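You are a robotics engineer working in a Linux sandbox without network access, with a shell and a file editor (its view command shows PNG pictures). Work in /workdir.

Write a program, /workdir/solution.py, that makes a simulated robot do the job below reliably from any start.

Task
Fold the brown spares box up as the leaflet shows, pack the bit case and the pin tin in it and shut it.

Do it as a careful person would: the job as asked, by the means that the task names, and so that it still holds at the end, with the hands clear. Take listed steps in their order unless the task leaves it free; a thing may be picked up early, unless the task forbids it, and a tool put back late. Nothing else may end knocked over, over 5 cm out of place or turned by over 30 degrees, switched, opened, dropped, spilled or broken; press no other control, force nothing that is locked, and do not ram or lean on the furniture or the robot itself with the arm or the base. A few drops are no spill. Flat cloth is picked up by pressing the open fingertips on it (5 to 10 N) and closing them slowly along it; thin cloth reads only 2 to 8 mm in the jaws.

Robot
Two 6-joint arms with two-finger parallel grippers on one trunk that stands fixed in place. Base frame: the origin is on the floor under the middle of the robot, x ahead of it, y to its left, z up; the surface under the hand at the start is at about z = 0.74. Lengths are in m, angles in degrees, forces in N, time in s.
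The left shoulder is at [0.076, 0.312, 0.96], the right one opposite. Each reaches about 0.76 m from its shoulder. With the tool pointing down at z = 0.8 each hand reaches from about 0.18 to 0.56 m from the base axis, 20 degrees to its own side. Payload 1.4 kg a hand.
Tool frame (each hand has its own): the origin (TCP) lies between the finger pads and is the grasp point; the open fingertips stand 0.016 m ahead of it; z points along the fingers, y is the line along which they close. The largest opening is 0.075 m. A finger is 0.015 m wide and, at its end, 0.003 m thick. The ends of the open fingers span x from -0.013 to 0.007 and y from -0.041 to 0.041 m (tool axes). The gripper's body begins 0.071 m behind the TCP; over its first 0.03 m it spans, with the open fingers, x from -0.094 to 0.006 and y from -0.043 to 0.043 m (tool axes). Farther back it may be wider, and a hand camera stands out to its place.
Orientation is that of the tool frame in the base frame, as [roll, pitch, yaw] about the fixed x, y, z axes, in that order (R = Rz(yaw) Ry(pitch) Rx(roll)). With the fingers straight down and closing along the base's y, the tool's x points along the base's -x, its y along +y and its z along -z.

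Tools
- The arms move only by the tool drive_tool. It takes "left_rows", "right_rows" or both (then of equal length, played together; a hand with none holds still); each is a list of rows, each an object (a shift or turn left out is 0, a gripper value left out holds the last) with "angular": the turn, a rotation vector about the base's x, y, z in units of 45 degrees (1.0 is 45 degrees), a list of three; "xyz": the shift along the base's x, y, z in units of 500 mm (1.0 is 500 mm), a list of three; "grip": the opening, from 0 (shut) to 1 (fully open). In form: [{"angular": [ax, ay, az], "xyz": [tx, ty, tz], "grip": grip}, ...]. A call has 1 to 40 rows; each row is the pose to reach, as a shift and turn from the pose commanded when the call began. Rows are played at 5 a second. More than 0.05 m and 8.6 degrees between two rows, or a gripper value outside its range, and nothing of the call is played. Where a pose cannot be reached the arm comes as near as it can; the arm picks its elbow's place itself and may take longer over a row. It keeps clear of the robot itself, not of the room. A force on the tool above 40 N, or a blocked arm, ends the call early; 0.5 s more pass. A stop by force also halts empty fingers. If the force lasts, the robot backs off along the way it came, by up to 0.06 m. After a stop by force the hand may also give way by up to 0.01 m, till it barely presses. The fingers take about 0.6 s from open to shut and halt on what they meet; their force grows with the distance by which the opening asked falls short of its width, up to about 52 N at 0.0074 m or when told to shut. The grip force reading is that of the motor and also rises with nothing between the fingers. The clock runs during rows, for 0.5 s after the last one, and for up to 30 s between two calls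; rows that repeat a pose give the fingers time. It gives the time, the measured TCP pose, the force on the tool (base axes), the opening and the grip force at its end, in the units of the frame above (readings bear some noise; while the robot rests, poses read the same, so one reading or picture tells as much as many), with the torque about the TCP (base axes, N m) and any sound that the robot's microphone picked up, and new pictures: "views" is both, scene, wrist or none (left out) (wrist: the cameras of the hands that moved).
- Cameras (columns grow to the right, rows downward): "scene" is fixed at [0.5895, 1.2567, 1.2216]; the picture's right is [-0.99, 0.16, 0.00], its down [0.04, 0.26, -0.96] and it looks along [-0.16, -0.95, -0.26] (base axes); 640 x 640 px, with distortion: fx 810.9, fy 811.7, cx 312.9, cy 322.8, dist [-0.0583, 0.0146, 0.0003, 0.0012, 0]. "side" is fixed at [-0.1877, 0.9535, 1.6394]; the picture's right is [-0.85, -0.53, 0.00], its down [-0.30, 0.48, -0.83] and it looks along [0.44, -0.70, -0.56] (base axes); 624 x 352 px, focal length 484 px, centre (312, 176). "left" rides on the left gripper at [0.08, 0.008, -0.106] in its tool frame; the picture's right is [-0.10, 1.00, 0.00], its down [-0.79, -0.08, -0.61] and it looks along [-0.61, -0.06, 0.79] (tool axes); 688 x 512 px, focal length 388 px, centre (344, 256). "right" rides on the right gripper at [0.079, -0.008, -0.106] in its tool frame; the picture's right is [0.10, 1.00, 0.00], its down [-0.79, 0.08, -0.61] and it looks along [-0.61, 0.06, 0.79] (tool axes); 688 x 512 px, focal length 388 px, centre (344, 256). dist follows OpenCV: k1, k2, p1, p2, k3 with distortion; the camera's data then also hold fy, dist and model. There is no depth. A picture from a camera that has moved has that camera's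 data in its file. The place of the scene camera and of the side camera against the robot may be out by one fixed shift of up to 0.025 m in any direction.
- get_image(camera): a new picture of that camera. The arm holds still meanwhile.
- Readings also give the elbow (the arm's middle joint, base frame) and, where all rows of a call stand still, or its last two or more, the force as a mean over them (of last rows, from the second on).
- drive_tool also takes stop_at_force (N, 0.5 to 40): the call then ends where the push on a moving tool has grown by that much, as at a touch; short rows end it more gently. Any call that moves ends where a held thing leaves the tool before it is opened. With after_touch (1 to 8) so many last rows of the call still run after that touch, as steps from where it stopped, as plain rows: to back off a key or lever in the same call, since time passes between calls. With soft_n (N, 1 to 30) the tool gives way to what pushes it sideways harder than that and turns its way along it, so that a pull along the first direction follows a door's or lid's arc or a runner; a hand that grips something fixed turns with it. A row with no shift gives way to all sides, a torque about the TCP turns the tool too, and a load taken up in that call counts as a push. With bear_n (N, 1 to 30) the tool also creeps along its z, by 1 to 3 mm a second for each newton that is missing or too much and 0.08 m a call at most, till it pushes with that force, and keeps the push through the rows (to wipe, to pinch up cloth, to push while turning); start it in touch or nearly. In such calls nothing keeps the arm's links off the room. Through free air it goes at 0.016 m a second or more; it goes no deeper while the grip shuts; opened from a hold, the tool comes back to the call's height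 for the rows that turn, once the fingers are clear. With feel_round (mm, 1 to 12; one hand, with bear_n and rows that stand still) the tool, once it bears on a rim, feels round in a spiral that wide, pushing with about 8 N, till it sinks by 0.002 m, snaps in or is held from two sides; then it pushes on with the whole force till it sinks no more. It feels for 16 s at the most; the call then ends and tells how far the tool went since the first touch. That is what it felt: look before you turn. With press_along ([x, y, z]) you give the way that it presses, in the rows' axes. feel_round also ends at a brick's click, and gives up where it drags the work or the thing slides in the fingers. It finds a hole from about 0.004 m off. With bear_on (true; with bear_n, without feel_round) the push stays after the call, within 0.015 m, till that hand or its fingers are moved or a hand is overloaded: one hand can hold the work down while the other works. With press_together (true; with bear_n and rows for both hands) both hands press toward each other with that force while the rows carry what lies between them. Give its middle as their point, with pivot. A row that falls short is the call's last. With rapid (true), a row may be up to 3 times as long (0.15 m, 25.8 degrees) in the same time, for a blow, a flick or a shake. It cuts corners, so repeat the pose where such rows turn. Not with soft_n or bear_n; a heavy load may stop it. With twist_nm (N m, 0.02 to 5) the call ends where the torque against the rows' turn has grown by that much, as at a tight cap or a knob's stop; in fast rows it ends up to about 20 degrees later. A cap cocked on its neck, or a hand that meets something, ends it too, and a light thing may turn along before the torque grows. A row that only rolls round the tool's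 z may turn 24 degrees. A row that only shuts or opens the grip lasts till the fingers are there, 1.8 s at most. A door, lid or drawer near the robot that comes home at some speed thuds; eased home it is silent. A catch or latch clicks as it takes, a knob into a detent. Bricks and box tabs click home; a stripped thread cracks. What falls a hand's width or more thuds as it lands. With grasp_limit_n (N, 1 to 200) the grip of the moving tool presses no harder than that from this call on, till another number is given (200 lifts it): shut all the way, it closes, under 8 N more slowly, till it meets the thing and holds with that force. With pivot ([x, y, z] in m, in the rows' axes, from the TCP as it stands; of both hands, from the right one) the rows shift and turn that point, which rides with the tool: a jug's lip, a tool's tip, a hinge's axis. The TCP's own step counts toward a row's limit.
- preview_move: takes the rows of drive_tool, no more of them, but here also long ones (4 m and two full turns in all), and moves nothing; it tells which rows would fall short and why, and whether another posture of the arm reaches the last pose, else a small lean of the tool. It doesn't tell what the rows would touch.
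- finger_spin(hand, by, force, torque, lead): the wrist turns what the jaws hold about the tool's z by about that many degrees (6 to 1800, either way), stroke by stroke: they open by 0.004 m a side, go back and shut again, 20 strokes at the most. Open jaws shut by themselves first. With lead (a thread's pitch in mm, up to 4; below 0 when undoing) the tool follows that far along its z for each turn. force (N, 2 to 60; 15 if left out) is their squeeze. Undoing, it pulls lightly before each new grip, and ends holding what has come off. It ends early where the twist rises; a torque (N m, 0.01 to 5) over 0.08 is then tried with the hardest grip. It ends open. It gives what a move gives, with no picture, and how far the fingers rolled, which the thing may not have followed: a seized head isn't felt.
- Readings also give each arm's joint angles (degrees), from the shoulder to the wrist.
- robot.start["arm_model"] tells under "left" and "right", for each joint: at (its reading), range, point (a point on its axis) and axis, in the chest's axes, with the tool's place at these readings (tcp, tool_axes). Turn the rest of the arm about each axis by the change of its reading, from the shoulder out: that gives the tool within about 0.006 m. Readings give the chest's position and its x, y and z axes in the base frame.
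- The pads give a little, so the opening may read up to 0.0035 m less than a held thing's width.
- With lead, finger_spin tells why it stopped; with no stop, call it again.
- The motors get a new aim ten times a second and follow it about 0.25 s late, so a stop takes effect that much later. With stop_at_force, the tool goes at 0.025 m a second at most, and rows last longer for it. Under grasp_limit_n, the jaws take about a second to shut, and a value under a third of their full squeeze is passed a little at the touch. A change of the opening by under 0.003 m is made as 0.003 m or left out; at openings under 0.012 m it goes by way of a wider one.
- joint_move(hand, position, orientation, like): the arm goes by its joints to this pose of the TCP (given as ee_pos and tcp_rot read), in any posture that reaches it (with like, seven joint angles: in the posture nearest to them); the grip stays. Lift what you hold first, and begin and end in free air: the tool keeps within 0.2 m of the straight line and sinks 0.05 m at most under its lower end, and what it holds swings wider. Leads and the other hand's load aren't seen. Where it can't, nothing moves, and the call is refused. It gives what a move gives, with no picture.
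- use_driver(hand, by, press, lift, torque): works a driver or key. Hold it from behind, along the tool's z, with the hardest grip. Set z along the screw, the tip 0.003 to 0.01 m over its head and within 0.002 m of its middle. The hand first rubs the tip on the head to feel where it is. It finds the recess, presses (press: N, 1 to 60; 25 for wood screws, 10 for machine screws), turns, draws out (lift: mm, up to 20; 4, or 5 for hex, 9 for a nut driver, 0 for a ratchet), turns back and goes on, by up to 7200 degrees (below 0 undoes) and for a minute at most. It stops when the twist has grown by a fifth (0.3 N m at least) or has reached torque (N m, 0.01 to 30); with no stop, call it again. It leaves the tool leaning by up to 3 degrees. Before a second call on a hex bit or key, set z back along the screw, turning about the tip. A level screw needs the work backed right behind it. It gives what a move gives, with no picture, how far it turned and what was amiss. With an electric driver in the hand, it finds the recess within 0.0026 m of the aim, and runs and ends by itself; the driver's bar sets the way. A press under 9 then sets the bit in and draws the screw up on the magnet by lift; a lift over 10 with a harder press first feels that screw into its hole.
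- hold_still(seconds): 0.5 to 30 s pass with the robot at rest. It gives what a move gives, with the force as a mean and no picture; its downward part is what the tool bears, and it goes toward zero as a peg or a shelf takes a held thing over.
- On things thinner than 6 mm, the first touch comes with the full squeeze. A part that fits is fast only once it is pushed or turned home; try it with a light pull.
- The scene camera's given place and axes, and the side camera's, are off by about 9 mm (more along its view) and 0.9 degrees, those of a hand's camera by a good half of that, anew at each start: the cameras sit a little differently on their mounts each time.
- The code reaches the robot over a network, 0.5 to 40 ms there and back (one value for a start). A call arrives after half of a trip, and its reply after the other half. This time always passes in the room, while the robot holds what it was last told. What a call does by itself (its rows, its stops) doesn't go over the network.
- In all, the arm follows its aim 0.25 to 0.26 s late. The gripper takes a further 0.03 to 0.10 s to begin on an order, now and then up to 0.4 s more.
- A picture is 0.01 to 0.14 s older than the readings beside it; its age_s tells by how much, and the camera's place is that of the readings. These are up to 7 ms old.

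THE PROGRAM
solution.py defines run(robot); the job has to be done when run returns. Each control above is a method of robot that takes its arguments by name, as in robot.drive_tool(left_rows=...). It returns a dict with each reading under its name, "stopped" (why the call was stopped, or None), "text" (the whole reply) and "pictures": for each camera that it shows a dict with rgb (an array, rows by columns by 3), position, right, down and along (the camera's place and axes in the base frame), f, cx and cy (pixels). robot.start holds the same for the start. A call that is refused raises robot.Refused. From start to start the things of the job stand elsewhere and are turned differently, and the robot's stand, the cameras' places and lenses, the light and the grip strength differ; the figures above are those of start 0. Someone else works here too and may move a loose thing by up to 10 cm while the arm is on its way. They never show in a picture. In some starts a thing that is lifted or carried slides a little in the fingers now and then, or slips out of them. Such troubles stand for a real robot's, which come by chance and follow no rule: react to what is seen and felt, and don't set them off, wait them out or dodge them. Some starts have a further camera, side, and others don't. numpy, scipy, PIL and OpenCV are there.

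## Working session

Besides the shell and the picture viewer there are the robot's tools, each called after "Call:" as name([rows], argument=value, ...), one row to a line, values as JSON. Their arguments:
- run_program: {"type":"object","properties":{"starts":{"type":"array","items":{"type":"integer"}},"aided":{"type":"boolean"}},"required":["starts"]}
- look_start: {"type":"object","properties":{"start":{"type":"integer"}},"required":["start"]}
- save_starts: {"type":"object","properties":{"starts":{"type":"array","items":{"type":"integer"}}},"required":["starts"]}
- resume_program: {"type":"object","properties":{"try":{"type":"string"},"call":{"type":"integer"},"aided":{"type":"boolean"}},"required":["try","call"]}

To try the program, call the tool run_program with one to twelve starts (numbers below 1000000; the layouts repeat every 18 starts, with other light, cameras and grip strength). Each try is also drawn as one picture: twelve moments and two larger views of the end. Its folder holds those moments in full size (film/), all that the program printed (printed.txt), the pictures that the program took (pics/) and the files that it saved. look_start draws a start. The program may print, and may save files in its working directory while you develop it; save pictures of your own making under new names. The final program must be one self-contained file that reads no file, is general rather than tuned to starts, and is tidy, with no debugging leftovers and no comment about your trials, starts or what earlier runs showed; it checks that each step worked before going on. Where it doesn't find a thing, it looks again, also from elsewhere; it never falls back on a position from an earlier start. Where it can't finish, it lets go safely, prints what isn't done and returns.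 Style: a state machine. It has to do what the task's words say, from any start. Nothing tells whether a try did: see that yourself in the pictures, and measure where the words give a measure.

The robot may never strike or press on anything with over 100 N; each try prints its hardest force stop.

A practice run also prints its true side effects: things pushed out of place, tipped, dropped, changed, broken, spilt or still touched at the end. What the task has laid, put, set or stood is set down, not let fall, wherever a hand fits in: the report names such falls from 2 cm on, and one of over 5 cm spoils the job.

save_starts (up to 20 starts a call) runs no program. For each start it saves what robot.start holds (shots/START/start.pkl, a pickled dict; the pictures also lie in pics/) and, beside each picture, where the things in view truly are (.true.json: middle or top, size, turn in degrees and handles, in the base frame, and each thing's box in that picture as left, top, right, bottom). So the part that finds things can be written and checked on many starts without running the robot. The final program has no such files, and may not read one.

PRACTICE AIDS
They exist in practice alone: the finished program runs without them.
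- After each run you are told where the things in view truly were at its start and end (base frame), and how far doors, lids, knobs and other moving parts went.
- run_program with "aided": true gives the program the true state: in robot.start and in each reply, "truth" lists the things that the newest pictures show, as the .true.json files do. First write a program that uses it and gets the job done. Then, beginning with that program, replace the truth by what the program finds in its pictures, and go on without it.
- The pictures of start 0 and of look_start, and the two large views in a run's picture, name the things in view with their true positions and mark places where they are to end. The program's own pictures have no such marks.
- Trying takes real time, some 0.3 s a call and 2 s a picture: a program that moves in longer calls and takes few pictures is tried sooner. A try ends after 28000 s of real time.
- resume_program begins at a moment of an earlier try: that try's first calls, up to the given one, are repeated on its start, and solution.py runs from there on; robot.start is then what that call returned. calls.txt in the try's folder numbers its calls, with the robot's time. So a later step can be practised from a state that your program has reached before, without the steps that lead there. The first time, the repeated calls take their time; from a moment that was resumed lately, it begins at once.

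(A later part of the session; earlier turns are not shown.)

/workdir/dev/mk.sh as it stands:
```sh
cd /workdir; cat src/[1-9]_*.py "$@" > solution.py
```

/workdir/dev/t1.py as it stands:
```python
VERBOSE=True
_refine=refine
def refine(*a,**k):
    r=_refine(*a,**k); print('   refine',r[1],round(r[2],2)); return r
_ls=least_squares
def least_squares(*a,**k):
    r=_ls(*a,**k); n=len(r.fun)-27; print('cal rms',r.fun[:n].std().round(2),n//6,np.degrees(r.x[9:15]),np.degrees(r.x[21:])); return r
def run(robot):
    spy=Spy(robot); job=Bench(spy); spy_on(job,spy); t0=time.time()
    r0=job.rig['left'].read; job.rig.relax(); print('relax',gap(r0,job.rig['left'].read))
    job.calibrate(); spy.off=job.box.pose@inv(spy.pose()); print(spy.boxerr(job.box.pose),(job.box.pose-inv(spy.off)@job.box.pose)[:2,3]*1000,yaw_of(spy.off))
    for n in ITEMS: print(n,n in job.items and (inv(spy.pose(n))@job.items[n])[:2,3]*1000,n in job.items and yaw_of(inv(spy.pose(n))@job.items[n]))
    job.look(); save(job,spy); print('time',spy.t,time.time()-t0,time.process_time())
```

```bash
cd /workdir; cat dev/x_rig.py dev/dry.py dev/mont.py dev/top.py; ls runs | tail -5
```

```text
import pickle, os, sys
np.set_printoptions(linewidth=200,suppress=True,precision=1)
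sys.path.insert(0,'/workdir/dev')
TIP=np.array([-0.002,0,0.016])
class Halt(Exception): pass
class G:
    def __init__(s,robot):
        s.robot=robot; s.arms={h:Arm(robot.start,h) for h in SIDES}; s.last=robot.start; s.n=0; s.truth={}; s.tr(robot.start)
    def tr(s,o):
        for t in o.get('truth') or []: s.truth[t['name'].replace('brown spares box','B')]=t
    def take(s,o):
        s.last=o; s.n+=1; s.tr(o)
        for a in s.arms.values(): a.take(o)
    def save(s):
        r=s.robot; s.robot=None; s.last=None; pickle.dump({**s.__dict__,'arms':{h:a.__dict__ for h,a in s.arms.items()}},open(f'state{s.n}.pkl','wb')); s.robot=r; print('saved',s.n)
    @staticmethod
    def load(robot,f):
        s=G.__new__(G); s.__dict__=pickle.load(open(f,'rb')); s.robot=robot
        for h,d in list(s.arms.items()): a=Arm.__new__(Arm); a.__dict__=d; s.arms[h]=a
        return s
    def play(s,paths,speed=0.1,spin=35,hold=1,log=True,**k):
        """paths: side -> list of true pose or (pose, opening[, force in box axes])"""
        n=max(len(p) for p in paths.values()); seq={h:[] for h in paths}
        cur={h:(getattr(s.arms[h],'goal',None) or (s.arms[h].aim,s.arms[h].grip,np.zeros(3))) for h in paths}
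        for i in range(n):
            nxt={}
            for h,p in paths.items():
                w=p[min(i,len(p)-1)]; w=w if isinstance(w,tuple) else (w,None)
                nxt[h]=(cur[h][0] if w[0] is None else w[0],cur[h][1] if w[1] is None else w[1],s.B[:3,:3]@w[2] if len(w)>2 else np.zeros(3))
            m=1
            for h in paths:
                d,a=gap(cur[h][0],nxt[h][0]); m=max(m,int(np.ceil(max(d/speed*5,a/spin*5,abs(cur[h][1]-nxt[h][1])/0.025,np.linalg.norm(cur[h][2]-nxt[h][2])/2.5)-1e-6)))
            for h in paths: seq[h]+=[(blend(cur[h][0],nxt[h][0],(j+1)/m),*[cur[h][e]+(nxt[h][e]-cur[h][e])*(j+1)/m for e in(1,2)]) for j in range(m)]
            cur=nxt
        for h in paths:
            a=s.arms[h]; q=a.q; out=[]; mm=99; a.goal=cur[h]
            for T,g,F in seq[h]:
                c,q,m=a.to_read(T,q); a.lead=np.clip(getattr(a,'lead',0)+2*(q-getattr(a,'lastq',q)),-.004,.004); a.lastq=q; out.append((a.loaded(q+a.lead,F,TIP+s.off.get(h,0)),g)); mm=min(mm,m)
            if mm<1: print('  !! margin',h,round(mm,1),np.degrees(q))
            seq[h]=out+[out[-1]]*hold
        N=len(next(iter(seq.values())))
        for i in range(0,N,40):
            rows={}
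            for h in paths:
                c0=s.arms[h].command
                rows[h+'_rows']=[dict(xyz=list((c[:3,3]-c0[:3,3])/0.5),angular=list(np.degrees(logm(c[:3,:3]@c0[:3,:3].T))/45),grip=float(np.clip(g/MAX_OPENING,0,1))) for c,g in seq[h][i:i+40]]
            o=s.robot.drive_tool(**rows,**k); s.take(o)
            for h in paths:
                a=s.arms[h]; a.command,a.grip=seq[h][i:i+40][-1]
                if o['stopped'] or 'out of reach' in o['text']: a.command=a.read; a.goal=None; a.grip=a.opening; a.lead=a.lead*0
            extra=[l for l in o['text'].split('\n') if not l.startswith(('t:','left_','right_','chest','head p','left joints allow','right joints allow','stops so far','stopped in'))]
            if extra or o['stopped']: print('  >>',o['stopped'],extra)
            if 'held thing' in (o['stopped'] or ''): break
            if o['stopped'] or 'out of reach' in o['text']: s.show(*paths); raise Halt()
        if log:
            for h in paths:
                a=s.arms[h]; print(f'#{s.n}',h[0],'tips',*[apply(inv(s.B)@a.tool,TIP+[0,e*a.opening/2,0])*1000 for e in((-1,1) if a.opening>.006 else (0,))],'F',np.round(s.B[:3,:3].T@a.force).astype(int),'w',round(a.opening*1000,1),'gf',round(o[h+'_gripper_force']),*(['dq',np.round((a.ik(a.read,a.q)[0]-a.ik(a.command,a.q)[0])*1e3).astype(int),'lead',np.round(a.lead*1e3).astype(int)] if s.dq else []),s.state())
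        return o
    def pic(s,h):
        o=s.robot.get_image(camera=h); s.n+=1; s.tr(o); return o['pictures'][h]
    def show(s,*cams):
        for c in cams: s.pic(c)
        print('   ',s.state(True))
    off={}
    dq=False
    fine=False
    seen={}
    def state(s,full=False):
        b=s.truth['B']; T=flat_pose(*b['centre'][:2],np.radians(b['yaw']+90),b['centre'][2]); T[:3,3]+=[.0083,-.0036,-.001]; d=inv(s.B)@T
        o=' '.join(''.join(w[0] for w in k[2:].split())+('=%.1f' if s.fine else '=%.0f')%t['now'] for k,t in sorted(s.truth.items()) if abs(t.get('now',0))>=2 and (round(t['now'])!=s.seen.get(k) or full))
        s.seen={k:round(t.get('now',0)) for k,t in s.truth.items()}
        if np.abs(d[:3,3]).max()>.0022 or abs(yaw_of(d))>.01 or b['tilt']: o+=' box %s %.0f t%s'%(np.round(d[:3,3]*1000),np.degrees(yaw_of(d)),b['tilt'])
        return o
    def at(s,tip,heading,lean=0,toward=0,off=(0,0,0)):
        R=grip_frame(heading,lean,toward); return s.B@pose(R,np.array(tip)*MM-R@(TIP+np.array(off)*MM))
    def jm(s,h,T):
        a=s.arms[h]; c=a.to_read(T)[0]
        o=s.robot.joint_move(hand=h,position=list(c[:3,3]),orientation=list(Rotation.from_matrix(c[:3,:3]).as_euler('xyz',degrees=True))); s.take(o); a.command=c
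    def park(s,h): return pose(grip_frame(0,15),[0.22,SIDES[h]*0.40,0.98])
    def calibrate(s):
        import flat
        b=s.truth['B']; B=flat_pose(*b['centre'][:2],np.radians(b['yaw']+90),0.743); s.B=B.copy(); s.B[2,3]=0.74
        P,N,I=flat.samples(sp=2); obs=[]; rng=np.random.default_rng(0)
        s.play({h:[s.park(h)] for h in SIDES},speed=0.2,log=False)
        for h,a in s.arms.items():
            V=[]
            for roll in (-100,-70,-35,0,35,70,100,0):
                for _ in range(500):
                    tgt=apply(B,[rng.uniform(-.03,.08),0,0]); head=np.degrees(np.arctan2(tgt[1]-a.sign*.3,tgt[0]-.06))
                    R=turn(Z,head)@turn(Y,-rng.uniform(0,30))@turn(X,rng.uniform(-25,25))@turn(Z,roll*a.sign)@DOWN
                    cam=tgt-R@[-.38,0,.92]*rng.uniform(.2,.3); p=cam-R@[.08,0,-.106]
                    if p[2]>0.8 and cam[2]>0.86 and p[1]*a.sign>-.08 and p[0]>.24 and a.ik(pose(R,p))[1]>3: V.append(pose(R,p)); break
            for T in V:
                s.play({h:[T]},speed=0.2,hold=2,log=False); p=s.pic(h)
                r=flat.fit(p,inv(camera_pose(p))@B,P,N,ret=True)
                if r is None or (abs(r[4])<1).mean()<0.85: print('bad view'); continue
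                obs.append((h,a.ik(camera_pose(p)@inv(a.mount),a.q)[0],r[0]))
            s.play({h:[s.park(h)]},speed=0.2,log=False)
        def res(x):
            out=[]; Bx=B@flat_pose(*x[:3],0)
            for h,q,M in obs:
                a=s.arms[h]; y=x[3:].reshape(2,12)[int(h=='right')]
                E=M@inv(Bx)@a.fk(q+y[6:])@a.mount@twist(y[:6]); w=logm(E[:3,:3])
                out+=[(E[:3,3]+np.cross(w,[0,0,.15]))/5e-4,w/np.radians(.15)]
            return np.r_[np.concatenate(out),x[:3]/[.01,.01,.03],x[3:]/np.tile([.004]*3+[.007]*3+[.01]*3+[.035]*3,2)]
        r=least_squares(res,np.zeros(27),x_scale=.01,max_nfev=8); x=r.x
        print('cal rms',r.fun[:6*len(obs)].std().round(2),x[:3]*1000)
        for a,y in zip(s.arms.values(),x[3:].reshape(2,12)): a.mount_error,a.offsets=y[:6],y[6:]; print(y[:3]*1000,np.degrees(y[3:]))
        s.B=s.B@flat_pose(*x[:3],0)
    def ang(s,n): return s.truth['B '+n]['now']
    def locate(s):
        b=s.truth['B']; yaw=np.radians(b['yaw']+90)
        s.B=flat_pose(*b['centre'][:2],yaw,0.74); s.B[:2,3]+=[.0083,-.0036]
    def hold(s,h,u,v,f=18,**k):
        e=SIDES[h]; return lambda z,F=None:(s.at((u,v,z),-e*k.get('head',25),k.get('lean',22),-e*k.get('to',65)),0,(0,0,0) if F is None else F)
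    def side(s,h,u,v,z,lean=35,to=80,head=0):
        e=SIDES[h]; return s.at((u,e*v,z),head*e,lean,-e*to)
    def wait(s,t): s.take(s.robot.hold_still(seconds=t)); print('  wait',t,s.state())
    NAMES={'front':'front wall','top':'wall top','inner':'inner wall','back':'back wall','flap':'lid flap','left wing':'left lid wing','right wing':'right lid wing'}
    def angles(s): return {n:s.truth.get('B '+s.NAMES.get(n,n),{}).get('now',0) for n in CREASES}
    def on(s,name,p,**a):
        A=s.angles(); A.update({k.replace('_',' '):v for k,v in a.items()}); T=panel_pose(name,A); return apply(T,np.array(p)*MM)/MM,T[:3,2]
    def lift(s,*hs,by=.07):
        s.play({h:[s.arms[h].goal[0],pose(p=(0,0,.01))@s.arms[h].goal[0],pose(p=(0,0,by))@s.arms[h].goal[0]] for h in hs},speed=.12,log=False)
exec(''.join(open(f'/workdir/dev/{f}.py').read() for f in ('p1_math','p2_arm','p3_box','x_rig','steps')))
from scipy.spatial import cKDTree
def hand_pts(w=.04):
    P=[(x,y,z) for x in np.linspace(-94,6,9) for y in np.linspace(-43,43,8) for z in(-71,-101)]
    P+=[(30*np.cos(t),30*np.sin(t),z) for t in np.linspace(0,6.28,9) for z in np.linspace(-100,-200,6)]
    P+=[(80+x,y,-106+z) for x in(-15,15) for y in(-15,15) for z in(-15,15)]
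    P+=[(x,e*y,16-l) for l in np.linspace(0,87,10) for x in np.linspace(-10-min(l*.7,45),6,4) for e in(1,-1) for y in(w*500,w*500+3+min(l*.38,25))]
    return np.array(P)*MM
class Dry(G):
    def play(s,paths,**k):
        n=max(len(p) for p in paths.values()); st={h:[99,9,9,9] for h in paths}; dm=9
        for i in range(n):
            nxt={}
            for h,p in paths.items():
                w=p[min(i,len(p)-1)]; w=w if isinstance(w,tuple) else (w,None); c=s.arms[h].goal
                nxt[h]=(c[0] if w[0] is None else w[0],c[1] if w[1] is None else w[1],np.zeros(3))
            for t in(.25,.5,.75,1):
                pts={}
                for h,a in s.arms.items():
                    T=blend(a.goal[0],nxt[h][0],t) if h in paths else a.goal[0]; pts[h]=apply(T,hand_pts(nxt[h][1] if h in paths else a.goal[1]))
                    if h in paths:
                        _,q,m=a.to_read(T,a.q); a.q=q if m>-60 else a.q; c=apply(T,[.08,0,-.106]); far=pts[h][pts[h][:,0]>.29]
                        st[h]=np.minimum(st[h],[m,c[0] if c[2]<.88 else 9,pts[h][:198,2].min()-.74,far[:,1].min() if len(far) else 9])
                dm=min(dm,cKDTree(pts['left']).query(pts['right'])[0].min())
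            for h in paths: s.arms[h].goal=nxt[h]
        print(' '.join(f'{h[0]}: m{v[0]:.0f} camx{v[1]*1000:.0f} z{v[2]*1000:.0f} y{v[3]*1000:.0f}' for h,v in st.items()),f'gap{dm*1000:.0f}',end=' | ')
        return {'text':'click'}
    def pic(s,h): pass
    def show(s,*h): pass
def dry(f):
    g=G.load(None,f); g.__class__=Dry; return g
import sys,glob,cv2,numpy as np
# usage: mont.py run pattern first last cols scale [x0 y0 x1 y1]
run=sorted(glob.glob(f'/workdir/runs/{sys.argv[1]}*'))[-1] if sys.argv[1]!='-' else sorted(glob.glob('/workdir/runs/*'))[-1]
fs=sorted(glob.glob(f'{run}/{sys.argv[2]}'))
fs=eval(f'fs[{sys.argv[3]}]') if ':' in sys.argv[3] else [fs[int(i)] for i in sys.argv[3].split(',')]
cols=int(sys.argv[4]); sc=float(sys.argv[5]); ims=[]
for f in fs:
    im=cv2.imread(f)
    if len(sys.argv)>6: x0,y0,x1,y1=map(int,sys.argv[6:10]); im=im[y0:y1,x0:x1]
    im=cv2.resize(im,None,fx=sc,fy=sc,interpolation=cv2.INTER_CUBIC if sc>1 else cv2.INTER_AREA)
    cv2.putText(im,f.split('/')[-1][:-4],(3,14),0,0.5,(0,0,255),1); ims.append(im)
h=max(i.shape[0] for i in ims); w=max(i.shape[1] for i in ims); W=np.zeros((h*((len(ims)+cols-1)//cols),w*cols,3),'u1')
for i,im in enumerate(ims): W[i//cols*h:i//cols*h+im.shape[0],i%cols*w:i%cols*w+im.shape[1]]=im
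cv2.imwrite('/tmp/v.png',W)
import pickle,json,glob,cv2,numpy as np,sys
def project(p,P):
    R=np.array([p['right'],p['down'],p['along']]); c=(P-np.array(p['position']))@R.T
    z=np.maximum(c[...,2],1e-3); x=c[...,0]/z; y=c[...,1]/z; r2=x*x+y*y
    ok=(c[...,2]>.02)&(r2<4)
    if p.get('dist') is not None:
        k1,k2,p1,p2,k3=(list(p['dist'])+[0]*5)[:5]; s=1+k1*r2+k2*r2*r2+k3*r2**3
        x,y=x*s+2*p1*x*y+p2*(r2+2*x*x),y*s+p1*(r2+2*y*y)+2*p2*x*y
    return x*p['f']+p['cx'],y*p.get('fy',p['f'])+p['cy'],ok
tiles=[]
for s in range(18):
    st=pickle.load(open(f'shots/{s}/start.pkl','rb')); T={}
    for f in glob.glob(f'shots/{s}/pics/*.true.json'):
        for t in json.load(open(f))['things']: T[t['name']]=t
    g=lambda n:(*np.round(T[n]['centre'][:2],3),T[n]['yaw']) if n in T else None
    b=g('brown spares box'); e=g('box leaflet')
    rel=lambda a,e:np.round((np.array(a[:2])-e[:2])@np.array([[np.cos(t:=np.radians(e[2]+90)),-np.sin(t)],[np.sin(t),np.cos(t)]]),3).tolist() if a and e else None
    print(s,'box',[float(v) for v in b],'easel',e and [float(v) for v in e],'rel box',rel(b,e),'case',rel(g('bit case'),e),'tin',rel(g('pin tin'),e),'robot',rel((0,0),e),list(st['pictures']),st['pictures']['scene'].get('model'))
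    xs=np.arange(.95,-.05,-.004); ys=np.arange(.6,-.7,-.004); Yg,Xg=np.meshgrid(ys,xs); P=np.stack([Xg,Yg,0*Xg+.742],-1)
    out=np.zeros(P.shape,'u1'); best=np.zeros(Xg.shape)
    for c,p in st['pictures'].items():
        u,v,ok=project(p,P); im=cv2.remap(p['rgb'],u.astype('f4'),v.astype('f4'),cv2.INTER_LINEAR)*ok[...,None]
        f=im.astype(float); sc=(f.max(2)>0)*1+(f.max(2)>70)*1+((f[...,1]>f[...,0]*1.02)&(f.max(2)>40))*2+(c in('left','right'))*.5*(f.max(2)>70)
        out[sc>best]=im[sc>best]; best=np.maximum(best,sc)
    out=np.ascontiguousarray(out[...,::-1])
    for x in (.2,.4,.6,.8): cv2.line(out,(0,int((.95-x)/.004)),(8,int((.95-x)/.004)),(0,0,255))
    for x in (.2,.4,.6,.8):
        for y in(-.4,-.2,0,.2,.4): cv2.circle(out,(int((.6-y)/.004),int((.95-x)/.004)),1,(0,0,255),-1)
    cv2.putText(out,str(s),(3,14),0,.5,(255,255,255),1); tiles.append(out)
tiles+=[tiles[0]*0]*2
cv2.imwrite('/tmp/v.png',np.vstack([np.hstack(tiles[i:i+4]) for i in range(0,20,4)]))
056_start1
057_start1
058_start1
059_start1
060_start1
```

```bash
cd /workdir; sh dev/mk.sh dev/w.py dev/t1.py
```

```text
(no output)
```

Call:
run_program(starts=[0,11,12], aided=true)

```text
start 0: the program crashed; ended at 50 s after 43 calls; force stops 0; side effects: none; picture: runs/061_start0/film.png
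truly, at the start (base frame, m): brown spares box middle [0.333, 0.03, 0.741], turned -121.0 degrees; bit case middle [0.669, -0.234, 0.749], turned -85.0 degrees; brown spares box inside top [0.334, 0.029, 0.743], turned -121.0 degrees; pin tin middle [0.52, 0.149, 0.749], turned 22.0 degrees; box leaflet middle [0.584, -0.551, 0.873], turned -92.0 degrees; brown spares box left front ear middle [0.317, 0.171, 0.741], turned to -0.0 degrees (shut 90.0, open 0.0); brown spares box right lid wing middle [0.422, -0.142, 0.741], turned to 0.0 degrees (shut 90.0, open 0.0)
truly, at the end (base frame, m): brown spares box middle [0.333, 0.03, 0.741], turned -121.0 degrees; bit case middle [0.669, -0.234, 0.749], turned -85.0 degrees; brown spares box inside top [0.334, 0.029, 0.743], turned -121.0 degrees; pin tin middle [0.52, 0.149, 0.749], turned 22.0 degrees; brown spares box back wall middle [0.405, -0.012, 0.741], turned to -0.0 degrees (shut 90.0, open 0.0); brown spares box lid middle [0.472, -0.052, 0.741], turned to -0.0 degrees (shut 90.0, open 0.0); brown spares box right back ear middle [0.347, -0.109, 0.741], turned to 0.0 degrees (shut 90.0, open 0.0); brown spares box right lid wing middle [0.422, -0.142, 0.741], turned to 0.0 degrees (shut 90.0, open 0.0); brown spares box lid flap middle [0.535, -0.089, 0.741], turned to 0.0 degrees (shut 90.0, open 0.0); brown spares box right side middle [0.275, -0.067, 0.741], turned to 0.0 degrees (shut 90.0, open 0.0); brown spares box left back ear middle [0.462, 0.085, 0.741], turned to 0.0 degrees (shut 90.0, open 0.0); brown spares box left lid wing middle [0.526, 0.035, 0.741], turned to 0.0 degrees (shut 90.0, open 0.0); brown spares box left side middle [0.391, 0.128, 0.741], turned to 0.0 degrees (shut 90.0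, open 0.0); brown spares box front wall middle [0.261, 0.073, 0.741], turned to -0.0 degrees (shut 90.0, open 0.0); brown spares box right front ear middle [0.202, -0.023, 0.741], turned to -0.0 degrees (shut 90.0, open 0.0); brown spares box wall top middle [0.24, 0.085, 0.741], turned to -0.0 degrees (shut 90.0, open 0.0)
truly, parts that move: brown spares box left front ear turns from 90 (shut) to 0 (open) degrees: -0 at the start, -0 to -0 on the way, -0 at the end; brown spares box right lid wing turns from 90 (shut) to 0 (open) degrees: 0 at the start, 0 to 0 on the way, 0 at the end; brown spares box left side turns from 90 (shut) to 0 (open) degrees: 0 at the start, 0 to 0 on the way, 0 at the end; brown spares box right back ear turns from 90 (shut) to 0 (open) degrees: 0 at the start, 0 to 0 on the way, 0 at the end; brown spares box inner wall turns from 90 (shut) to 0 (open) degrees: 0 at the start, 0 to 0 on the way, 0 at the end; brown spares box wall top turns from 90 (shut) to 0 (open) degrees: -0 at the start, -0 to -0 on the way, -0 at the end; brown spares box front wall turns from 90 (shut) to 0 (open) degrees: -0 at the start, -0 to -0 on the way, -0 at the end; brown spares box right side turns from 90 (shut) to 0 (open) degrees: 0 at the start, 0 to 0 on the way, 0 at the end
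relax (np.float64(9.999999999998899e-05), np.float64(0.0))
   refine 225 1.0
   refine 217 1.0
   refine 209 1.0
   refine 154 0.98
   refine 221 0.99
   refine 183 1.0
   refine 194 0.98
   refine 129 0.99
   refine 185 1.0
   refine 198 0.99
   refine 204 1.0
   refine 292 1.0
   refine 160 0.99
   refine 173 0.98
   refine 235 1.0
   refine 164 1.0
Traceback (most recent call last):
  File "solution.py", line 331, in call
    reply = control(**arguments)
  File "solution.py", line 867, in g
    o=f(**a); s.n+=1; s.tr(o); s.last=o
Refused: row 1 steps farther than a row can; nothing moved

During handling of the above exception, another exception occurred:

Traceback (most recent call last):
  File "solution.py", line 922, in run
    job.calibrate(); spy.off=job.box.pose@inv(spy.pose()); print(spy.boxerr(job.box.pose),(job.box.pose-inv(spy.off)@job.box.pose)[:2,3]*1000,yaw_of(spy.off))
    ~~~~~~~~~~~~~^^
  File "solution.py", line 772, in calibrate
    sights += self.blank_views(side, box)
              ~~~~~~~~~~~~~~~~^^^^^^^^^^^
  File "solution.py", line 755, in blank_views
    self.play({side: [way]}, 0.22, 42, 0.4)
    ~~~~~~~~~^^^^^^^^^^^^^^^^^^^^^^^^^^^^^^
  File "solution.py", line 887, in play
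    try: return play0(rig,paths,*a,**k)
                ~~~~~^^^^^^^^^^^^^^^^^^
  File "solution.py", line 314, in play
    reply = self.call(self.robot.drive_tool, **rows, **options)
  File "solution.py", line 333, in call
    raise Trouble(f"refused: {refusal}")
<run_path>.Trouble: refused: row 1 steps farther than a row can; nothing moved

start 11: the program crashed; ended at 33 s after 28 calls; force stops 0; side effects: none; picture: runs/061_start11/film.png
truly, at the start (base frame, m): brown spares box middle [0.457, 0.059, 0.741], turned 163.0 degrees; bit case middle [0.609, -0.18, 0.749], turned 4.0 degrees; brown spares box inside top [0.456, 0.057, 0.743], turned 163.0 degrees; pin tin middle [0.635, 0.152, 0.749], turned 112.0 degrees; brown spares box right front ear middle [0.375, 0.174, 0.741], turned to -0.0 degrees (shut 90.0, open 0.0); brown spares box right side middle [0.349, 0.092, 0.741], turned to 0.0 degrees (shut 90.0, open 0.0); brown spares box wall top middle [0.489, 0.162, 0.741], turned to -0.0 degrees (shut 90.0, open 0.0); brown spares box front wall middle [0.482, 0.138, 0.741], turned to -0.0 degrees (shut 90.0, open 0.0); brown spares box inner wall middle [0.496, 0.185, 0.741], turned to 0.0 degrees (shut 90.0, open 0.0); brown spares box right back ear middle [0.325, 0.013, 0.741], turned to 0.0 degrees (shut 90.0, open 0.0); brown spares box back wall middle [0.432, -0.021, 0.741], turned to -0.0 degrees (shut 90.0, open 0.0); brown spares box right lid wing middle [0.31, -0.067, 0.741], turned to 0.0 degrees (shut 90.0, open 0.0); brown spares box left front ear middle [0.59, 0.106, 0.741], turned to -0.0 degrees (shut 90.0, open 0.0); brown spares box left side middle [0.565, 0.025, 0.741], turned to 0.0 degrees (shut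 90.0, open 0.0); brown spares box lid middle [0.409, -0.095, 0.741], turned to -0.0 degrees (shut 90.0, open 0.0); box leaflet middle [0.626, -0.468, 0.873], turned -93.0 degrees
truly, at the end (base frame, m): brown spares box middle [0.457, 0.059, 0.741], turned 163.0 degrees; bit case middle [0.609, -0.18, 0.749], turned 4.0 degrees; brown spares box inside top [0.456, 0.057, 0.743], turned 163.0 degrees; pin tin middle [0.635, 0.152, 0.749], turned 112.0 degrees; brown spares box right front ear middle [0.375, 0.174, 0.741], turned to -0.0 degrees (shut 90.0, open 0.0); brown spares box lid flap middle [0.387, -0.165, 0.741], turned to 0.0 degrees (shut 90.0, open 0.0); brown spares box right side middle [0.349, 0.092, 0.741], turned to 0.0 degrees (shut 90.0, open 0.0); brown spares box right lid wing middle [0.31, -0.067, 0.741], turned to 0.0 degrees (shut 90.0, open 0.0); brown spares box inner wall middle [0.496, 0.185, 0.741], turned to 0.0 degrees (shut 90.0, open 0.0); brown spares box lid middle [0.409, -0.095, 0.741], turned to -0.0 degrees (shut 90.0, open 0.0); box leaflet middle [0.626, -0.468, 0.873], turned -93.0 degrees; brown spares box wall top middle [0.489, 0.162, 0.741], turned to -0.0 degrees (shut 90.0, open 0.0); brown spares box front wall middle [0.482, 0.138, 0.741], turned to -0.0 degrees (shut 90.0, open 0.0)
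truly, parts that move: brown spares box right front ear turns from 90 (shut) to 0 (open) degrees: -0 at the start, -0 to -0 on the way, -0 at the end; brown spares box right side turns from 90 (shut) to 0 (open) degrees: 0 at the start, 0 to 0 on the way, 0 at the end; brown spares box wall top turns from 90 (shut) to 0 (open) degrees: -0 at the start, -0 to -0 on the way, -0 at the end; brown spares box front wall turns from 90 (shut) to 0 (open) degrees: -0 at the start, -0 to -0 on the way, -0 at the end; brown spares box inner wall turns from 90 (shut) to 0 (open) degrees: 0 at the start, 0 to 0 on the way, 0 at the end; brown spares box right back ear turns from 90 (shut) to 0 (open) degrees: 0 at the start, 0 to 0 on the way, 0 at the end; brown spares box back wall turns from 90 (shut) to 0 (open) degrees: -0 at the start, -0 to -0 on the way, -0 at the end; brown spares box right lid wing turns from 90 (shut) to 0 (open) degrees: 0 at the start, 0 to 0 on the way, 0 at the end
relax (np.float64(9.999999999998899e-05), np.float64(0.0))
   refine 241 0.98
   refine 180 1.0
   refine 153 1.0
   refine 210 1.0
   refine 255 0.99
   refine 220 0.99
   refine 207 1.0
   refine 163 1.0
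   refine 129 1.0
Traceback (most recent call last):
  File "solution.py", line 922, in run
    job.calibrate(); spy.off=job.box.pose@inv(spy.pose()); print(spy.boxerr(job.box.pose),(job.box.pose-inv(spy.off)@job.box.pose)[:2,3]*1000,yaw_of(spy.off))
    ~~~~~~~~~~~~~^^
  File "solution.py", line 774, in calibrate
    raise Trouble("too few good pictures of the blank")
<run_path>.Trouble: too few good pictures of the blank

start 12: the program crashed; ended at 11 s after 12 calls; force stops 0; side effects: none; picture: runs/061_start12/film.png
truly, at the start (base frame, m): brown spares box middle [0.295, 0.058, 0.741], turned -96.0 degrees; bit case middle [0.466, -0.145, 0.749], turned 157.0 degrees; brown spares box inside top [0.297, 0.058, 0.743], turned -96.0 degrees; pin tin middle [0.35, 0.321, 0.749], turned 86.0 degrees; box leaflet middle [0.427, -0.424, 0.873], turned -83.0 degrees; brown spares box left side middle [0.307, 0.17, 0.741], turned to 0.0 degrees (shut 90.0, open 0.0); brown spares box left back ear middle [0.389, 0.162, 0.741], turned to 0.0 degrees (shut 90.0, open 0.0); brown spares box left front ear middle [0.222, 0.179, 0.741], turned to -0.0 degrees (shut 90.0, open 0.0); brown spares box left lid wing middle [0.469, 0.143, 0.741], turned to 0.0 degrees (shut 90.0, open 0.0); brown spares box back wall middle [0.378, 0.049, 0.741], turned to -0.0 degrees (shut 90.0, open 0.0); brown spares box front wall middle [0.212, 0.066, 0.741], turned to -0.0 degrees (shut 90.0, open 0.0); brown spares box lid middle [0.456, 0.041, 0.741], turned to -0.0 degrees (shut 90.0, open 0.0); brown spares box wall top middle [0.188, 0.069, 0.741], turned to -0.0 degrees (shut 90.0, open 0.0); brown spares box inner wall middle [0.163, 0.072, 0.741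], turned to 0.0 degrees (shut 90.0, open 0.0); brown spares box lid flap middle [0.529, 0.034, 0.741], turned to 0.0 degrees (shut 90.0, open 0.0); brown spares box right side middle [0.284, -0.055, 0.741], turned to 0.0 degrees (shut 90.0, open 0.0)
truly, at the end (base frame, m): brown spares box middle [0.295, 0.058, 0.741], turned -96.0 degrees; bit case middle [0.466, -0.145, 0.749], turned 157.0 degrees; brown spares box inside top [0.297, 0.058, 0.743], turned -96.0 degrees; pin tin middle [0.35, 0.321, 0.749], turned 86.0 degrees; brown spares box left side middle [0.307, 0.17, 0.741], turned to 0.0 degrees (shut 90.0, open 0.0); brown spares box left back ear middle [0.389, 0.162, 0.741], turned to 0.0 degrees (shut 90.0, open 0.0); brown spares box back wall middle [0.378, 0.049, 0.741], turned to -0.0 degrees (shut 90.0, open 0.0); brown spares box left front ear middle [0.222, 0.179, 0.741], turned to -0.0 degrees (shut 90.0, open 0.0); brown spares box left lid wing middle [0.469, 0.143, 0.741], turned to 0.0 degrees (shut 90.0, open 0.0); brown spares box front wall middle [0.212, 0.066, 0.741], turned to -0.0 degrees (shut 90.0, open 0.0); brown spares box lid middle [0.456, 0.041, 0.741], turned to -0.0 degrees (shut 90.0, open 0.0); brown spares box wall top middle [0.188, 0.069, 0.741], turned to -0.0 degrees (shut 90.0, open 0.0); brown spares box inner wall middle [0.163, 0.072, 0.741], turned to 0.0 degrees (shut 90.0, open 0.0); box leaflet middle [0.427, -0.424, 0.873], turned -83.0 degrees; brown spares box right side middle [0.284, -0.055, 0.741], turned to 0.0 degrees (shut 90.0, open 0.0); brown spares box right back ear middle [0.366, -0.063, 0.741], turned to 0.0 degrees (shut 90.0, open 0.0)
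truly, parts that move: brown spares box left side turns from 90 (shut) to 0 (open) degrees: 0 at the start, 0 to 0 on the way, 0 at the end; brown spares box left back ear turns from 90 (shut) to 0 (open) degrees: 0 at the start, 0 to 0 on the way, 0 at the end; brown spares box left front ear turns from 90 (shut) to 0 (open) degrees: -0 at the start, -0 to -0 on the way, -0 at the end; brown spares box left lid wing turns from 90 (shut) to 0 (open) degrees: 0 at the start, 0 to 0 on the way, 0 at the end; brown spares box back wall turns from 90 (shut) to 0 (open) degrees: -0 at the start, -0 to -0 on the way, -0 at the end; brown spares box front wall turns from 90 (shut) to 0 (open) degrees: -0 at the start, -0 to -0 on the way, -0 at the end; brown spares box lid turns from 90 (shut) to 0 (open) degrees: -0 at the start, -0 to -0 on the way, -0 at the end; brown spares box wall top turns from 90 (shut) to 0 (open) degrees: -0 at the start, -0 to -0 on the way, -0 at the end
relax (np.float64(0.0), np.float64(0.0))
   refine 209 1.0
Traceback (most recent call last):
  File "solution.py", line 331, in call
    reply = control(**arguments)
  File "solution.py", line 867, in g
    o=f(**a); s.n+=1; s.tr(o); s.last=o
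Refused: row 1 steps farther than a row can; nothing moved

During handling of the above exception, another exception occurred:

Traceback (most recent call last):
  File "solution.py", line 922, in run
    job.calibrate(); spy.off=job.box.pose@inv(spy.pose()); print(spy.boxerr(job.box.pose),(job.box.pose-inv(spy.off)@job.box.pose)[:2,3]*1000,yaw_of(spy.off))
    ~~~~~~~~~~~~~^^
  File "solution.py", line 772, in calibrate
    sights += self.blank_views(side, box)
              ~~~~~~~~~~~~~~~~^^^^^^^^^^^
  File "solution.py", line 755, in blank_views
    self.play({side: [way]}, 0.22, 42, 0.4)
    ~~~~~~~~~^^^^^^^^^^^^^^^^^^^^^^^^^^^^^^
  File "solution.py", line 887, in play
    try: return play0(rig,paths,*a,**k)
                ~~~~~^^^^^^^^^^^^^^^^^^
  File "solution.py", line 314, in play
    reply = self.call(self.robot.drive_tool, **rows, **options)
  File "solution.py", line 333, in call
    raise Trouble(f"refused: {refusal}")
<run_path>.Trouble: refused: row 1 steps farther than a row can; nothing moved
```

```bash
cd /workdir; for d in runs/061*; do ls -la --time-style=full-iso $d | awk '{print $7,$9}' | sort | sed -n '3p;$p'; done; cat runs/061_start11/calls.txt | head -14; python3 dev/mont.py 061_start12 'pics/*[tf][te].png' 0:8 3 0.6
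```

```text
00:00:00.000000000 film.png
11:29:45.626108953 .
00:00:00.000000000 film.png
11:29:24.702108071 .
00:00:00.000000000 film.png
11:28:49.786106598 .
1 0.8 s joint_move
2 1.5 s joint_move
3 3.4 s drive_tool
4 3.5 s get_image
5 3.5 s get_image
6 5.4 s drive_tool
7 5.5 s get_image
8 5.5 s get_image
9 8.4 s drive_tool
10 10.6 s drive_tool
11 10.6 s get_image
12 12.9 s drive_tool
13 12.9 s get_image
14 14.9 s drive_tool
```

View /workdir/runs/061_start12/film.png

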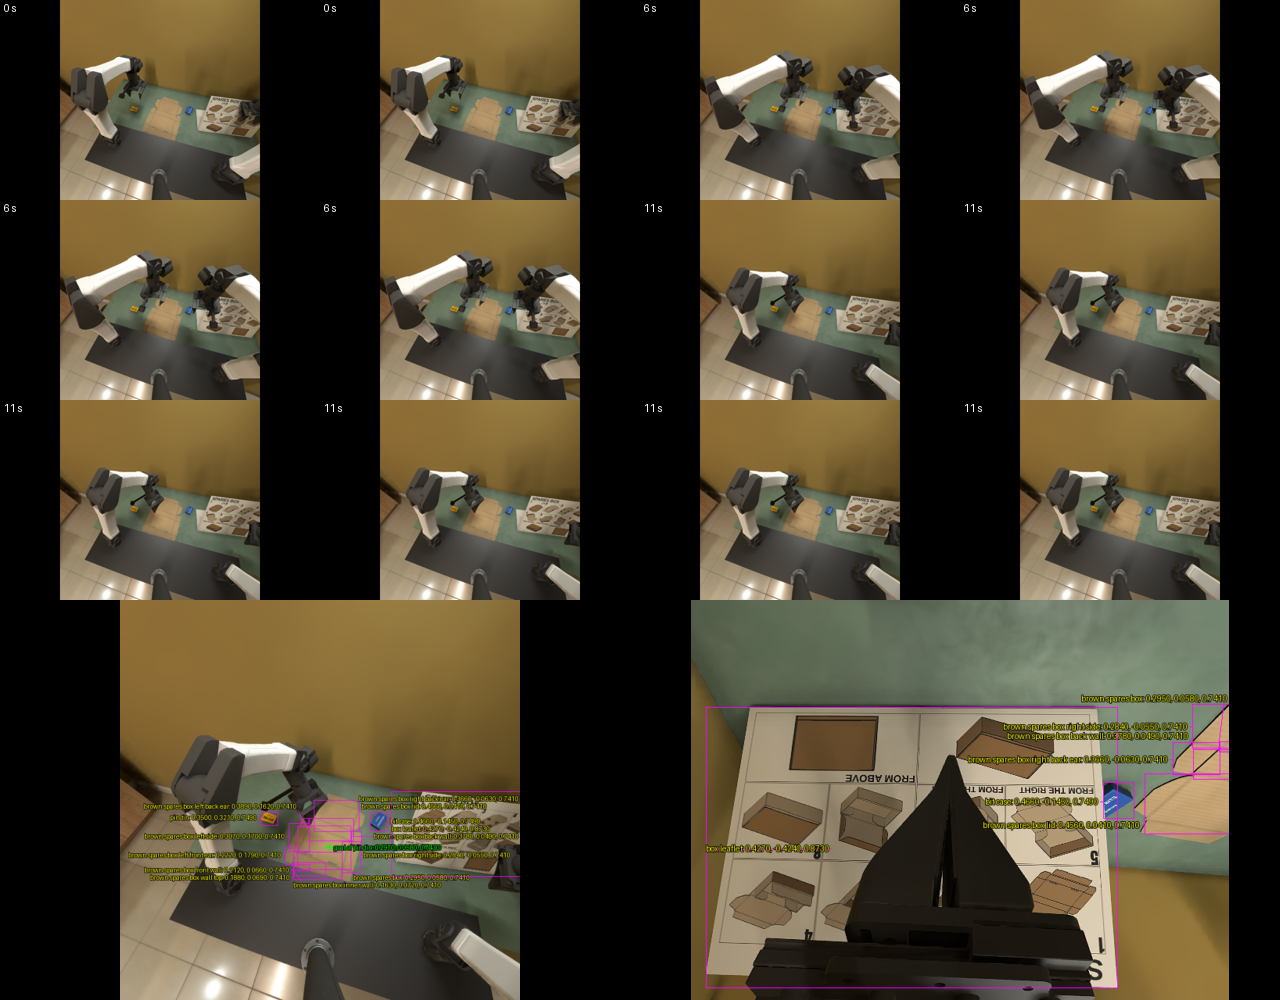

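```bash
cd /workdir; ls runs/060_start1 | head -20; cat dev/b.sh dev/z.py dev/e.py dev/d.py dev/off.py; grep -l "fold_ear" -r runs --include=*.py | tail -3; grep -n "def grip_frame" -A4 dev/p1_math.py
```

```text
calls.txt
film
film.png
pics
printed.txt
solution.py
state232.pkl
state238.pkl
state263.pkl
cd /workdir/dev; cat p1_math.py p2_arm.py p3_box.py x_rig.py steps.py e.py z.py > /workdir/solution.py

_run=run
def run(robot):
    try: _run(robot)
    except Halt: print('HALT')
def run(robot,g=None):
    g=g or G.load(robot,'/workdir/runs/054_start1/state216.pkl'); g.pic('scene'); g.locate()
    g.play({h:[g.park(h)] for h in SIDES},speed=.2,log=False); g.pic('scene')
    pack(g,'right','bit case',-35); g.play({'right':[g.park('right')]},speed=.2,log=False)
    pack(g,'left','pin tin',37,7,-10); g.play({'left':[g.park('left')]},speed=.2,log=False); g.show('scene'); g.locate(); g.save()
    side_forks(g); g.show('scene'); g.save(); g.locate(); g.fine=True
    tuck(g); g.wait(3); g.show('right','scene'); g.save()
exec(open('/workdir/dev/dry.py').read()); exec(open('/workdir/dev/e.py').read())
Dry.locate=Dry.save=lambda s:0; Dry.wait=lambda s,t:0; Dry.state=lambda s,f=0:''
import re
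run(None,dry(re.search("'(/workdir/runs.*?)'",open('/workdir/dev/e.py').read()).group(1)))
import pickle,sys
exec(open('/workdir/dev/p1_math.py').read()+open('/workdir/dev/p2_arm.py').read()+open('/workdir/dev/p3_box.py').read())
np.set_printoptions(linewidth=200,suppress=True,precision=1)
S=pickle.load(open('/workdir/shots/1/start.pkl','rb')); A={h:Arm(S,h) for h in SIDES}
TIP=np.array([-0.002,0,0.016])
runs/032_start1/solution.py
runs/034_start1/solution.py
runs/049_start1/solution.py
94:def grip_frame(heading, lean=0.0, toward=0.0):
95-    """Tool orientation: fingers down, the camera looking along `heading`,
96-    then leant so that the tips point `lean` degrees to the bearing `toward`."""
97-    axis = np.cross(turn(Z, toward) @ X, Z)
98-    return turn(axis, lean) @ turn(Z, heading) @ DOWN
```

```bash
cd /workdir; for r in $(ls runs | sed -n '14,34p'); do echo "$r $(wc -l < runs/$r/calls.txt) $(ls runs/$r | grep state | tr '\n' ' ')"; done; grep -l "lfe=8" runs/*/printed.txt | head
```

```text
015_start1 83 state75.pkl state83.pkl 
016_start1 106 state104.pkl 
017_start1 119 state114.pkl state119.pkl 
018_start1 72 state50.pkl state72.pkl 
019_start1 79 
020_start1 109 state109.pkl state86.pkl 
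021_start1 71 
022_start1 67 
023_start1 67 
024_start1 117 
025_start1 100 state100.pkl state77.pkl 
026_start1 121 state121.pkl 
027_start1 136 state136.pkl 
028_start1 200 
029_start1 147 state134.pkl state147.pkl 
030_start1 130 
031_start1 126 
032_start1 133 state129.pkl 
033_start1 126 
034_start1 143 state128.pkl state138.pkl 
035_start1 153 state153.pkl 
runs/026_start1/printed.txt
runs/027_start1/printed.txt
runs/029_start1/printed.txt
runs/030_start1/printed.txt
runs/031_start1/printed.txt
runs/032_start1/printed.txt
runs/033_start1/printed.txt
runs/034_start1/printed.txt
runs/035_start1/printed.txt
runs/036_start1/printed.txt
```

```bash
cd /workdir; for r in 025 026 027 034 036 040 044 047 048 049 050 053 054; do echo "--- $r"; sed -n '/^def run(robot/,/^_run=/p' runs/${r}_start1/solution.py | grep -v '^$' | grep -v _run | cut -c1-260; done
```

```text
--- 025
def run(robot):
    g=G.load(robot,'/workdir/runs/018_start1/state50.pkl'); g.locate()
    for h in SIDES:
        o=OTHER[h]; g.play({o:[g.side(o,0,170,130,15)]},speed=.2,log=False)
        for i in range(3):
            g.locate(); pinch_lift(g,h); g.locate()
            if g.ang(h+' side')>10: break
        else: return
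        fold_side(g,h); g.lift(o); g.locate()
    g.save()
    for h in ('right','left'):
        o=OTHER[h]; g.play({h:[g.side(h,0,150,110,15)]},speed=.2,log=False); press(g,o,0,SIDES[o]*50)
        fold_ear(g,h,'front'); fold_ear(g,h,'back'); g.lift(o); g.pic(h); g.locate()
    g.show('scene'); g.save()
--- 026
def run(robot):
    g=G.load(robot,'/workdir/runs/025_start1/state100.pkl'); g.locate()
    for h in ('left','right'):
        o=OTHER[h]; e=SIDES[h]; g.play({h:[g.at((-60,e*150,110),-e*70,20,-e*90)]},speed=.2,log=False); press(g,o,0,SIDES[o]*50)
        fold_ear(g,h,'front'); 
        L=lambda v,z:g.side(h,0,v,z,25)
        g.play({h:[L(130,80),L(125,30),(L(92,30),0,(0,-2*e,0))]},speed=.12,hold=8); g.play({h:[L(125,30),L(130,80)]},speed=.12)
        g.lift(o); g.pic(h); g.locate()
    g.show('scene'); g.save()
--- 027
def run(robot):
    g=G.load(robot,'/workdir/runs/026_start1/state121.pkl'); g.locate()
    fold_front(g); g.pic('left')
    g.show('scene'); g.save()
--- 034
def run(robot):
    g=G.load(robot,'/workdir/runs/026_start1/state121.pkl'); g.locate(); g.dq=True
    g.play({'left':[g.park('left')]},speed=.2,log=False)
    tip_tray(g,'right',-1); g.pic('right'); g.locate(); print(g.B[:2,3]*1000); g.save()
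    press(g,'right',5,-68,24,lean=28); g.locate(); g.dq=True
    sweep(g,'left',-1); g.show('scene'); g.locate(); g.save()
    roll(g); g.show('scene'); g.save()
--- 036
def run(robot):
    g=G.load(robot,'/workdir/runs/026_start1/state121.pkl'); g.pic('right'); g.locate()
    press(g,'right',5,-68,24,lean=28); g.locate()
    hook(g,'left',-1); g.locate()
    if g.ang('front wall')<5: return
    sweep(g,'left',-1); g.show('scene'); g.locate(); g.save()
    roll(g); g.show('scene'); g.save()
def run(robot):
    except Halt: print('HALT')
--- 040
def run(robot):
    g=G.load(robot,'/workdir/runs/026_start1/state121.pkl'); g.pic('right'); g.locate()
    sweep(g,'left',-1); g.show('scene'); g.locate(); g.save()
    if g.ang('front wall')<35: return
    roll(g); g.show('scene'); g.save()
def run(robot):
    except Halt: print('HALT')
--- 044
def run(robot):
    g=G.load(robot,'/workdir/runs/026_start1/state121.pkl'); g.pic('right'); g.locate()
    sweep(g,'left',-1); g.lift('right'); g.pic('left'); g.locate()
    if g.ang('front wall')<35: return
    clamp(g,'right'); g.locate()
    roll(g); g.locate(); g.play({'left':[g.park('left')]},speed=.2,log=False)
    slide(g,'right',flat_pose(.305,.07,np.radians(-8),.74)); unclamp(g,'right'); g.show('scene','right'); g.locate(); print(g.B[:2,3]*1000,np.degrees(yaw_of(g.B))); g.save()
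def run(robot):
    except Halt: print('HALT')
--- 047
def run(robot):
    g=G.load(robot,'/workdir/runs/045_start1/state145.pkl'); g.pic('left'); g.fine=True; v=35; out=14
    def Q(z,w,lean,fz,fu=0):
        R=turn(Y,-lean)@grip_frame(-90,out,-90)
        return (g.B@pose(R,np.array([-64,v,z])*MM-R@(TIP+[.003,-w/2*MM,0])),w*MM,(fu,0,-fz))
    g.play({'left':[Q(17,26,0,3),Q(15,22,0,2)]},speed=.01,hold=3)
    g.play({'left':[(Q(13,10,0,4)[0],0,(0,0,-2))]},speed=.01,hold=8,grasp_limit_n=30)
    unclamp(g,'right')
    H=g.hold('right',-54.5,-55,lean=30,to=85,head=10)
    g.play({'right':[H(90),H(55)]},speed=.1,log=False); g.play({'right':[H(48),H(47,(0,0,-12))]},speed=.05)
    g.play({'right':[H(47,(0,0,-25))]},speed=.05,hold=4)
    g.play({'right':[H(47,(0,0,-35))]},speed=.05,hold=4); g.pic('right'); print(g.state(True))
    g.play({'right':[H(47,(0,0,-25))]},speed=.05,hold=4)
    for f in (12,4):
        g.play({'left':[(Q(12,10,0,4)[0],0,(0,0,-3))]},speed=.01,hold=6,grasp_limit_n=f)
    g.play({'left':[(None,.014)]},hold=4)
    g.play({'left':[(None,.03)]}); g.lift('left',by=.05); g.show('left'); g.lift('right'); g.show('left')
def run(robot):
    except Halt: print('HALT')
--- 048
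def run(robot):
    g=G.load(robot,'/workdir/runs/045_start1/state145.pkl'); g.pic('left'); g.fine=True; v=35; out=14
    def Q(z,w,lean,fz,fu=0):
        R=turn(Y,-lean)@grip_frame(-90,out,-90)
        return (g.B@pose(R,np.array([-64,v,z])*MM-R@(TIP+[.003,-w/2*MM,0])),w*MM,(fu,0,-fz))
    g.play({'left':[Q(17,26,0,3),Q(15,22,0,2)]},speed=.01,hold=3)
    g.play({'left':[(Q(13,10,0,4)[0],0,(0,0,-2))]},speed=.01,hold=8,grasp_limit_n=25)
    unclamp(g,'right')
    H=g.hold('right',-51,-55,lean=30,to=85,head=10)
    g.play({'right':[H(90),H(55)]},speed=.1,log=False); g.play({'right':[H(48),H(47,(0,0,-15))]},speed=.05)
    for f in (14,8,4):
        g.play({'left':[(Q(12,10,0,4)[0],0,(0,0,-3))]},speed=.01,hold=6,grasp_limit_n=f)
    g.play({'left':[(None,.014)]},hold=4)
    g.play({'left':[(None,.03)]}); g.lift('left',by=.05); g.show('left'); g.lift('right'); g.show('left')
def run(robot):
    except Halt: print('HALT')
--- 049
def run(robot):
    g=G.load(robot,'/workdir/runs/045_start1/state145.pkl'); g.pic('left')
    latch(g); g.play({'left':[g.park('left')]},speed=.2,log=False); g.show('right'); g.locate()
    grab(g,'right'); slide(g,'right',flat_pose(.335,.06,0,.74)); g.show('scene'); g.save()
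    back_up(g); g.show('scene','left'); g.save()
def run(robot):
    except Halt: print('HALT')
--- 050
def run(robot):
    g=G.load(robot,'/workdir/runs/045_start1/state145.pkl'); g.pic('left'); g.fine=True; v=35; out=14
    def Q(z,w,lean,fz,fu=0):
        R=turn(Y,-lean)@grip_frame(-90,out,-90)
        return (g.B@pose(R,np.array([-64,v,z])*MM-R@(TIP+[.003,-w/2*MM,0])),w*MM,(fu,0,-fz))
    g.play({'left':[Q(17,26,0,3),Q(15,22,0,2)]},speed=.01,hold=1,log=False)
    g.play({'left':[(Q(13,10,0,4)[0],0,(0,0,-2))]},speed=.01,hold=5,grasp_limit_n=200)
    unclamp(g,'right')
    H=g.hold('right',-52,-52,lean=30,to=85,head=15)
    g.play({'right':[H(90),H(55)]},speed=.1,log=False); g.play({'right':[H(48),H(47,(0,0,-18))]},speed=.05)
    for w in (8,8,5,8):
        o=g.play({'left':[(None,w*MM,(0,0,-10))]},hold=6); print(g.state(True))
        if 'click' in o['text']: break
    g.play({'left':[(None,.014,(0,0,-2))]},hold=4)
    g.play({'left':[(None,.03)],'right':[H(46,(1,1,-25))]},hold=3); g.off={}; g.lift('left','right',by=.06); g.show('left')
def run(robot):
    except Halt: print('HALT')
--- 053
def run(robot):
    g=G.load(robot,'/workdir/runs/052_start1/state171.pkl'); g.pic('scene'); b,l=g.ang('back wall'),g.ang('lid')
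    twist_wing(g,'left',b,l,tilt=25)
    g.play({'right':[(g.B@g.held,0,(0,0,-2))]}); g.lift('left',by=.03); g.play({'left':[g.park('left')]},speed=.2,log=False)
    slide(g,'right',flat_pose(.35,.075,np.radians(12),.74)); release(g,'right'); g.play({'right':[g.park('right')]},speed=.2,log=False); g.show('scene'); g.locate()
    grab(g,'left'); b,l=g.ang('back wall'),g.ang('lid'); g.save()
    twist_wing(g,'right',b,l,tilt=22); g.show('scene'); g.lift('right',by=.05)
    twist_flap(g,'right',b,l); g.show('scene'); g.save()
def run(robot):
    except Halt: print('HALT')
--- 054
def run(robot,g=None):
    g=g or G.load(robot,'/workdir/runs/052_start1/state171.pkl'); g.pic('scene'); b,l=44,1
    slide(g,'right',flat_pose(.335,.075,np.radians(10),.74))
    take_wing(g,'left',b,l,25); crease_lid(g,'left',b); l=44
    release(g,'right'); take_wing(g,'right',b,l)
    twist_wing(g,'left',b,l,end=62); twist_wing(g,'right',b,l)
    g.play({'left':[W(g,'left',84,b,l)]}); leave_wing(g,'right',b,l); leave_wing(g,'left',b,l); g.lift('left',by=.04); g.show('scene'); g.locate()
    g.play({'left':[pose(grip_frame(-45,20,-45),[.33,.25,.97])]},speed=.15)
    grab(g,'right',50,45); g.play({'right':[(None,0,(0,0,-10))]}); twist_flap(g,'left',44,42); g.lift('left',by=.05); release(g,'right'); g.show('scene'); g.locate(); g.save()
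def run(robot):
    except Halt: print('HALT')
```

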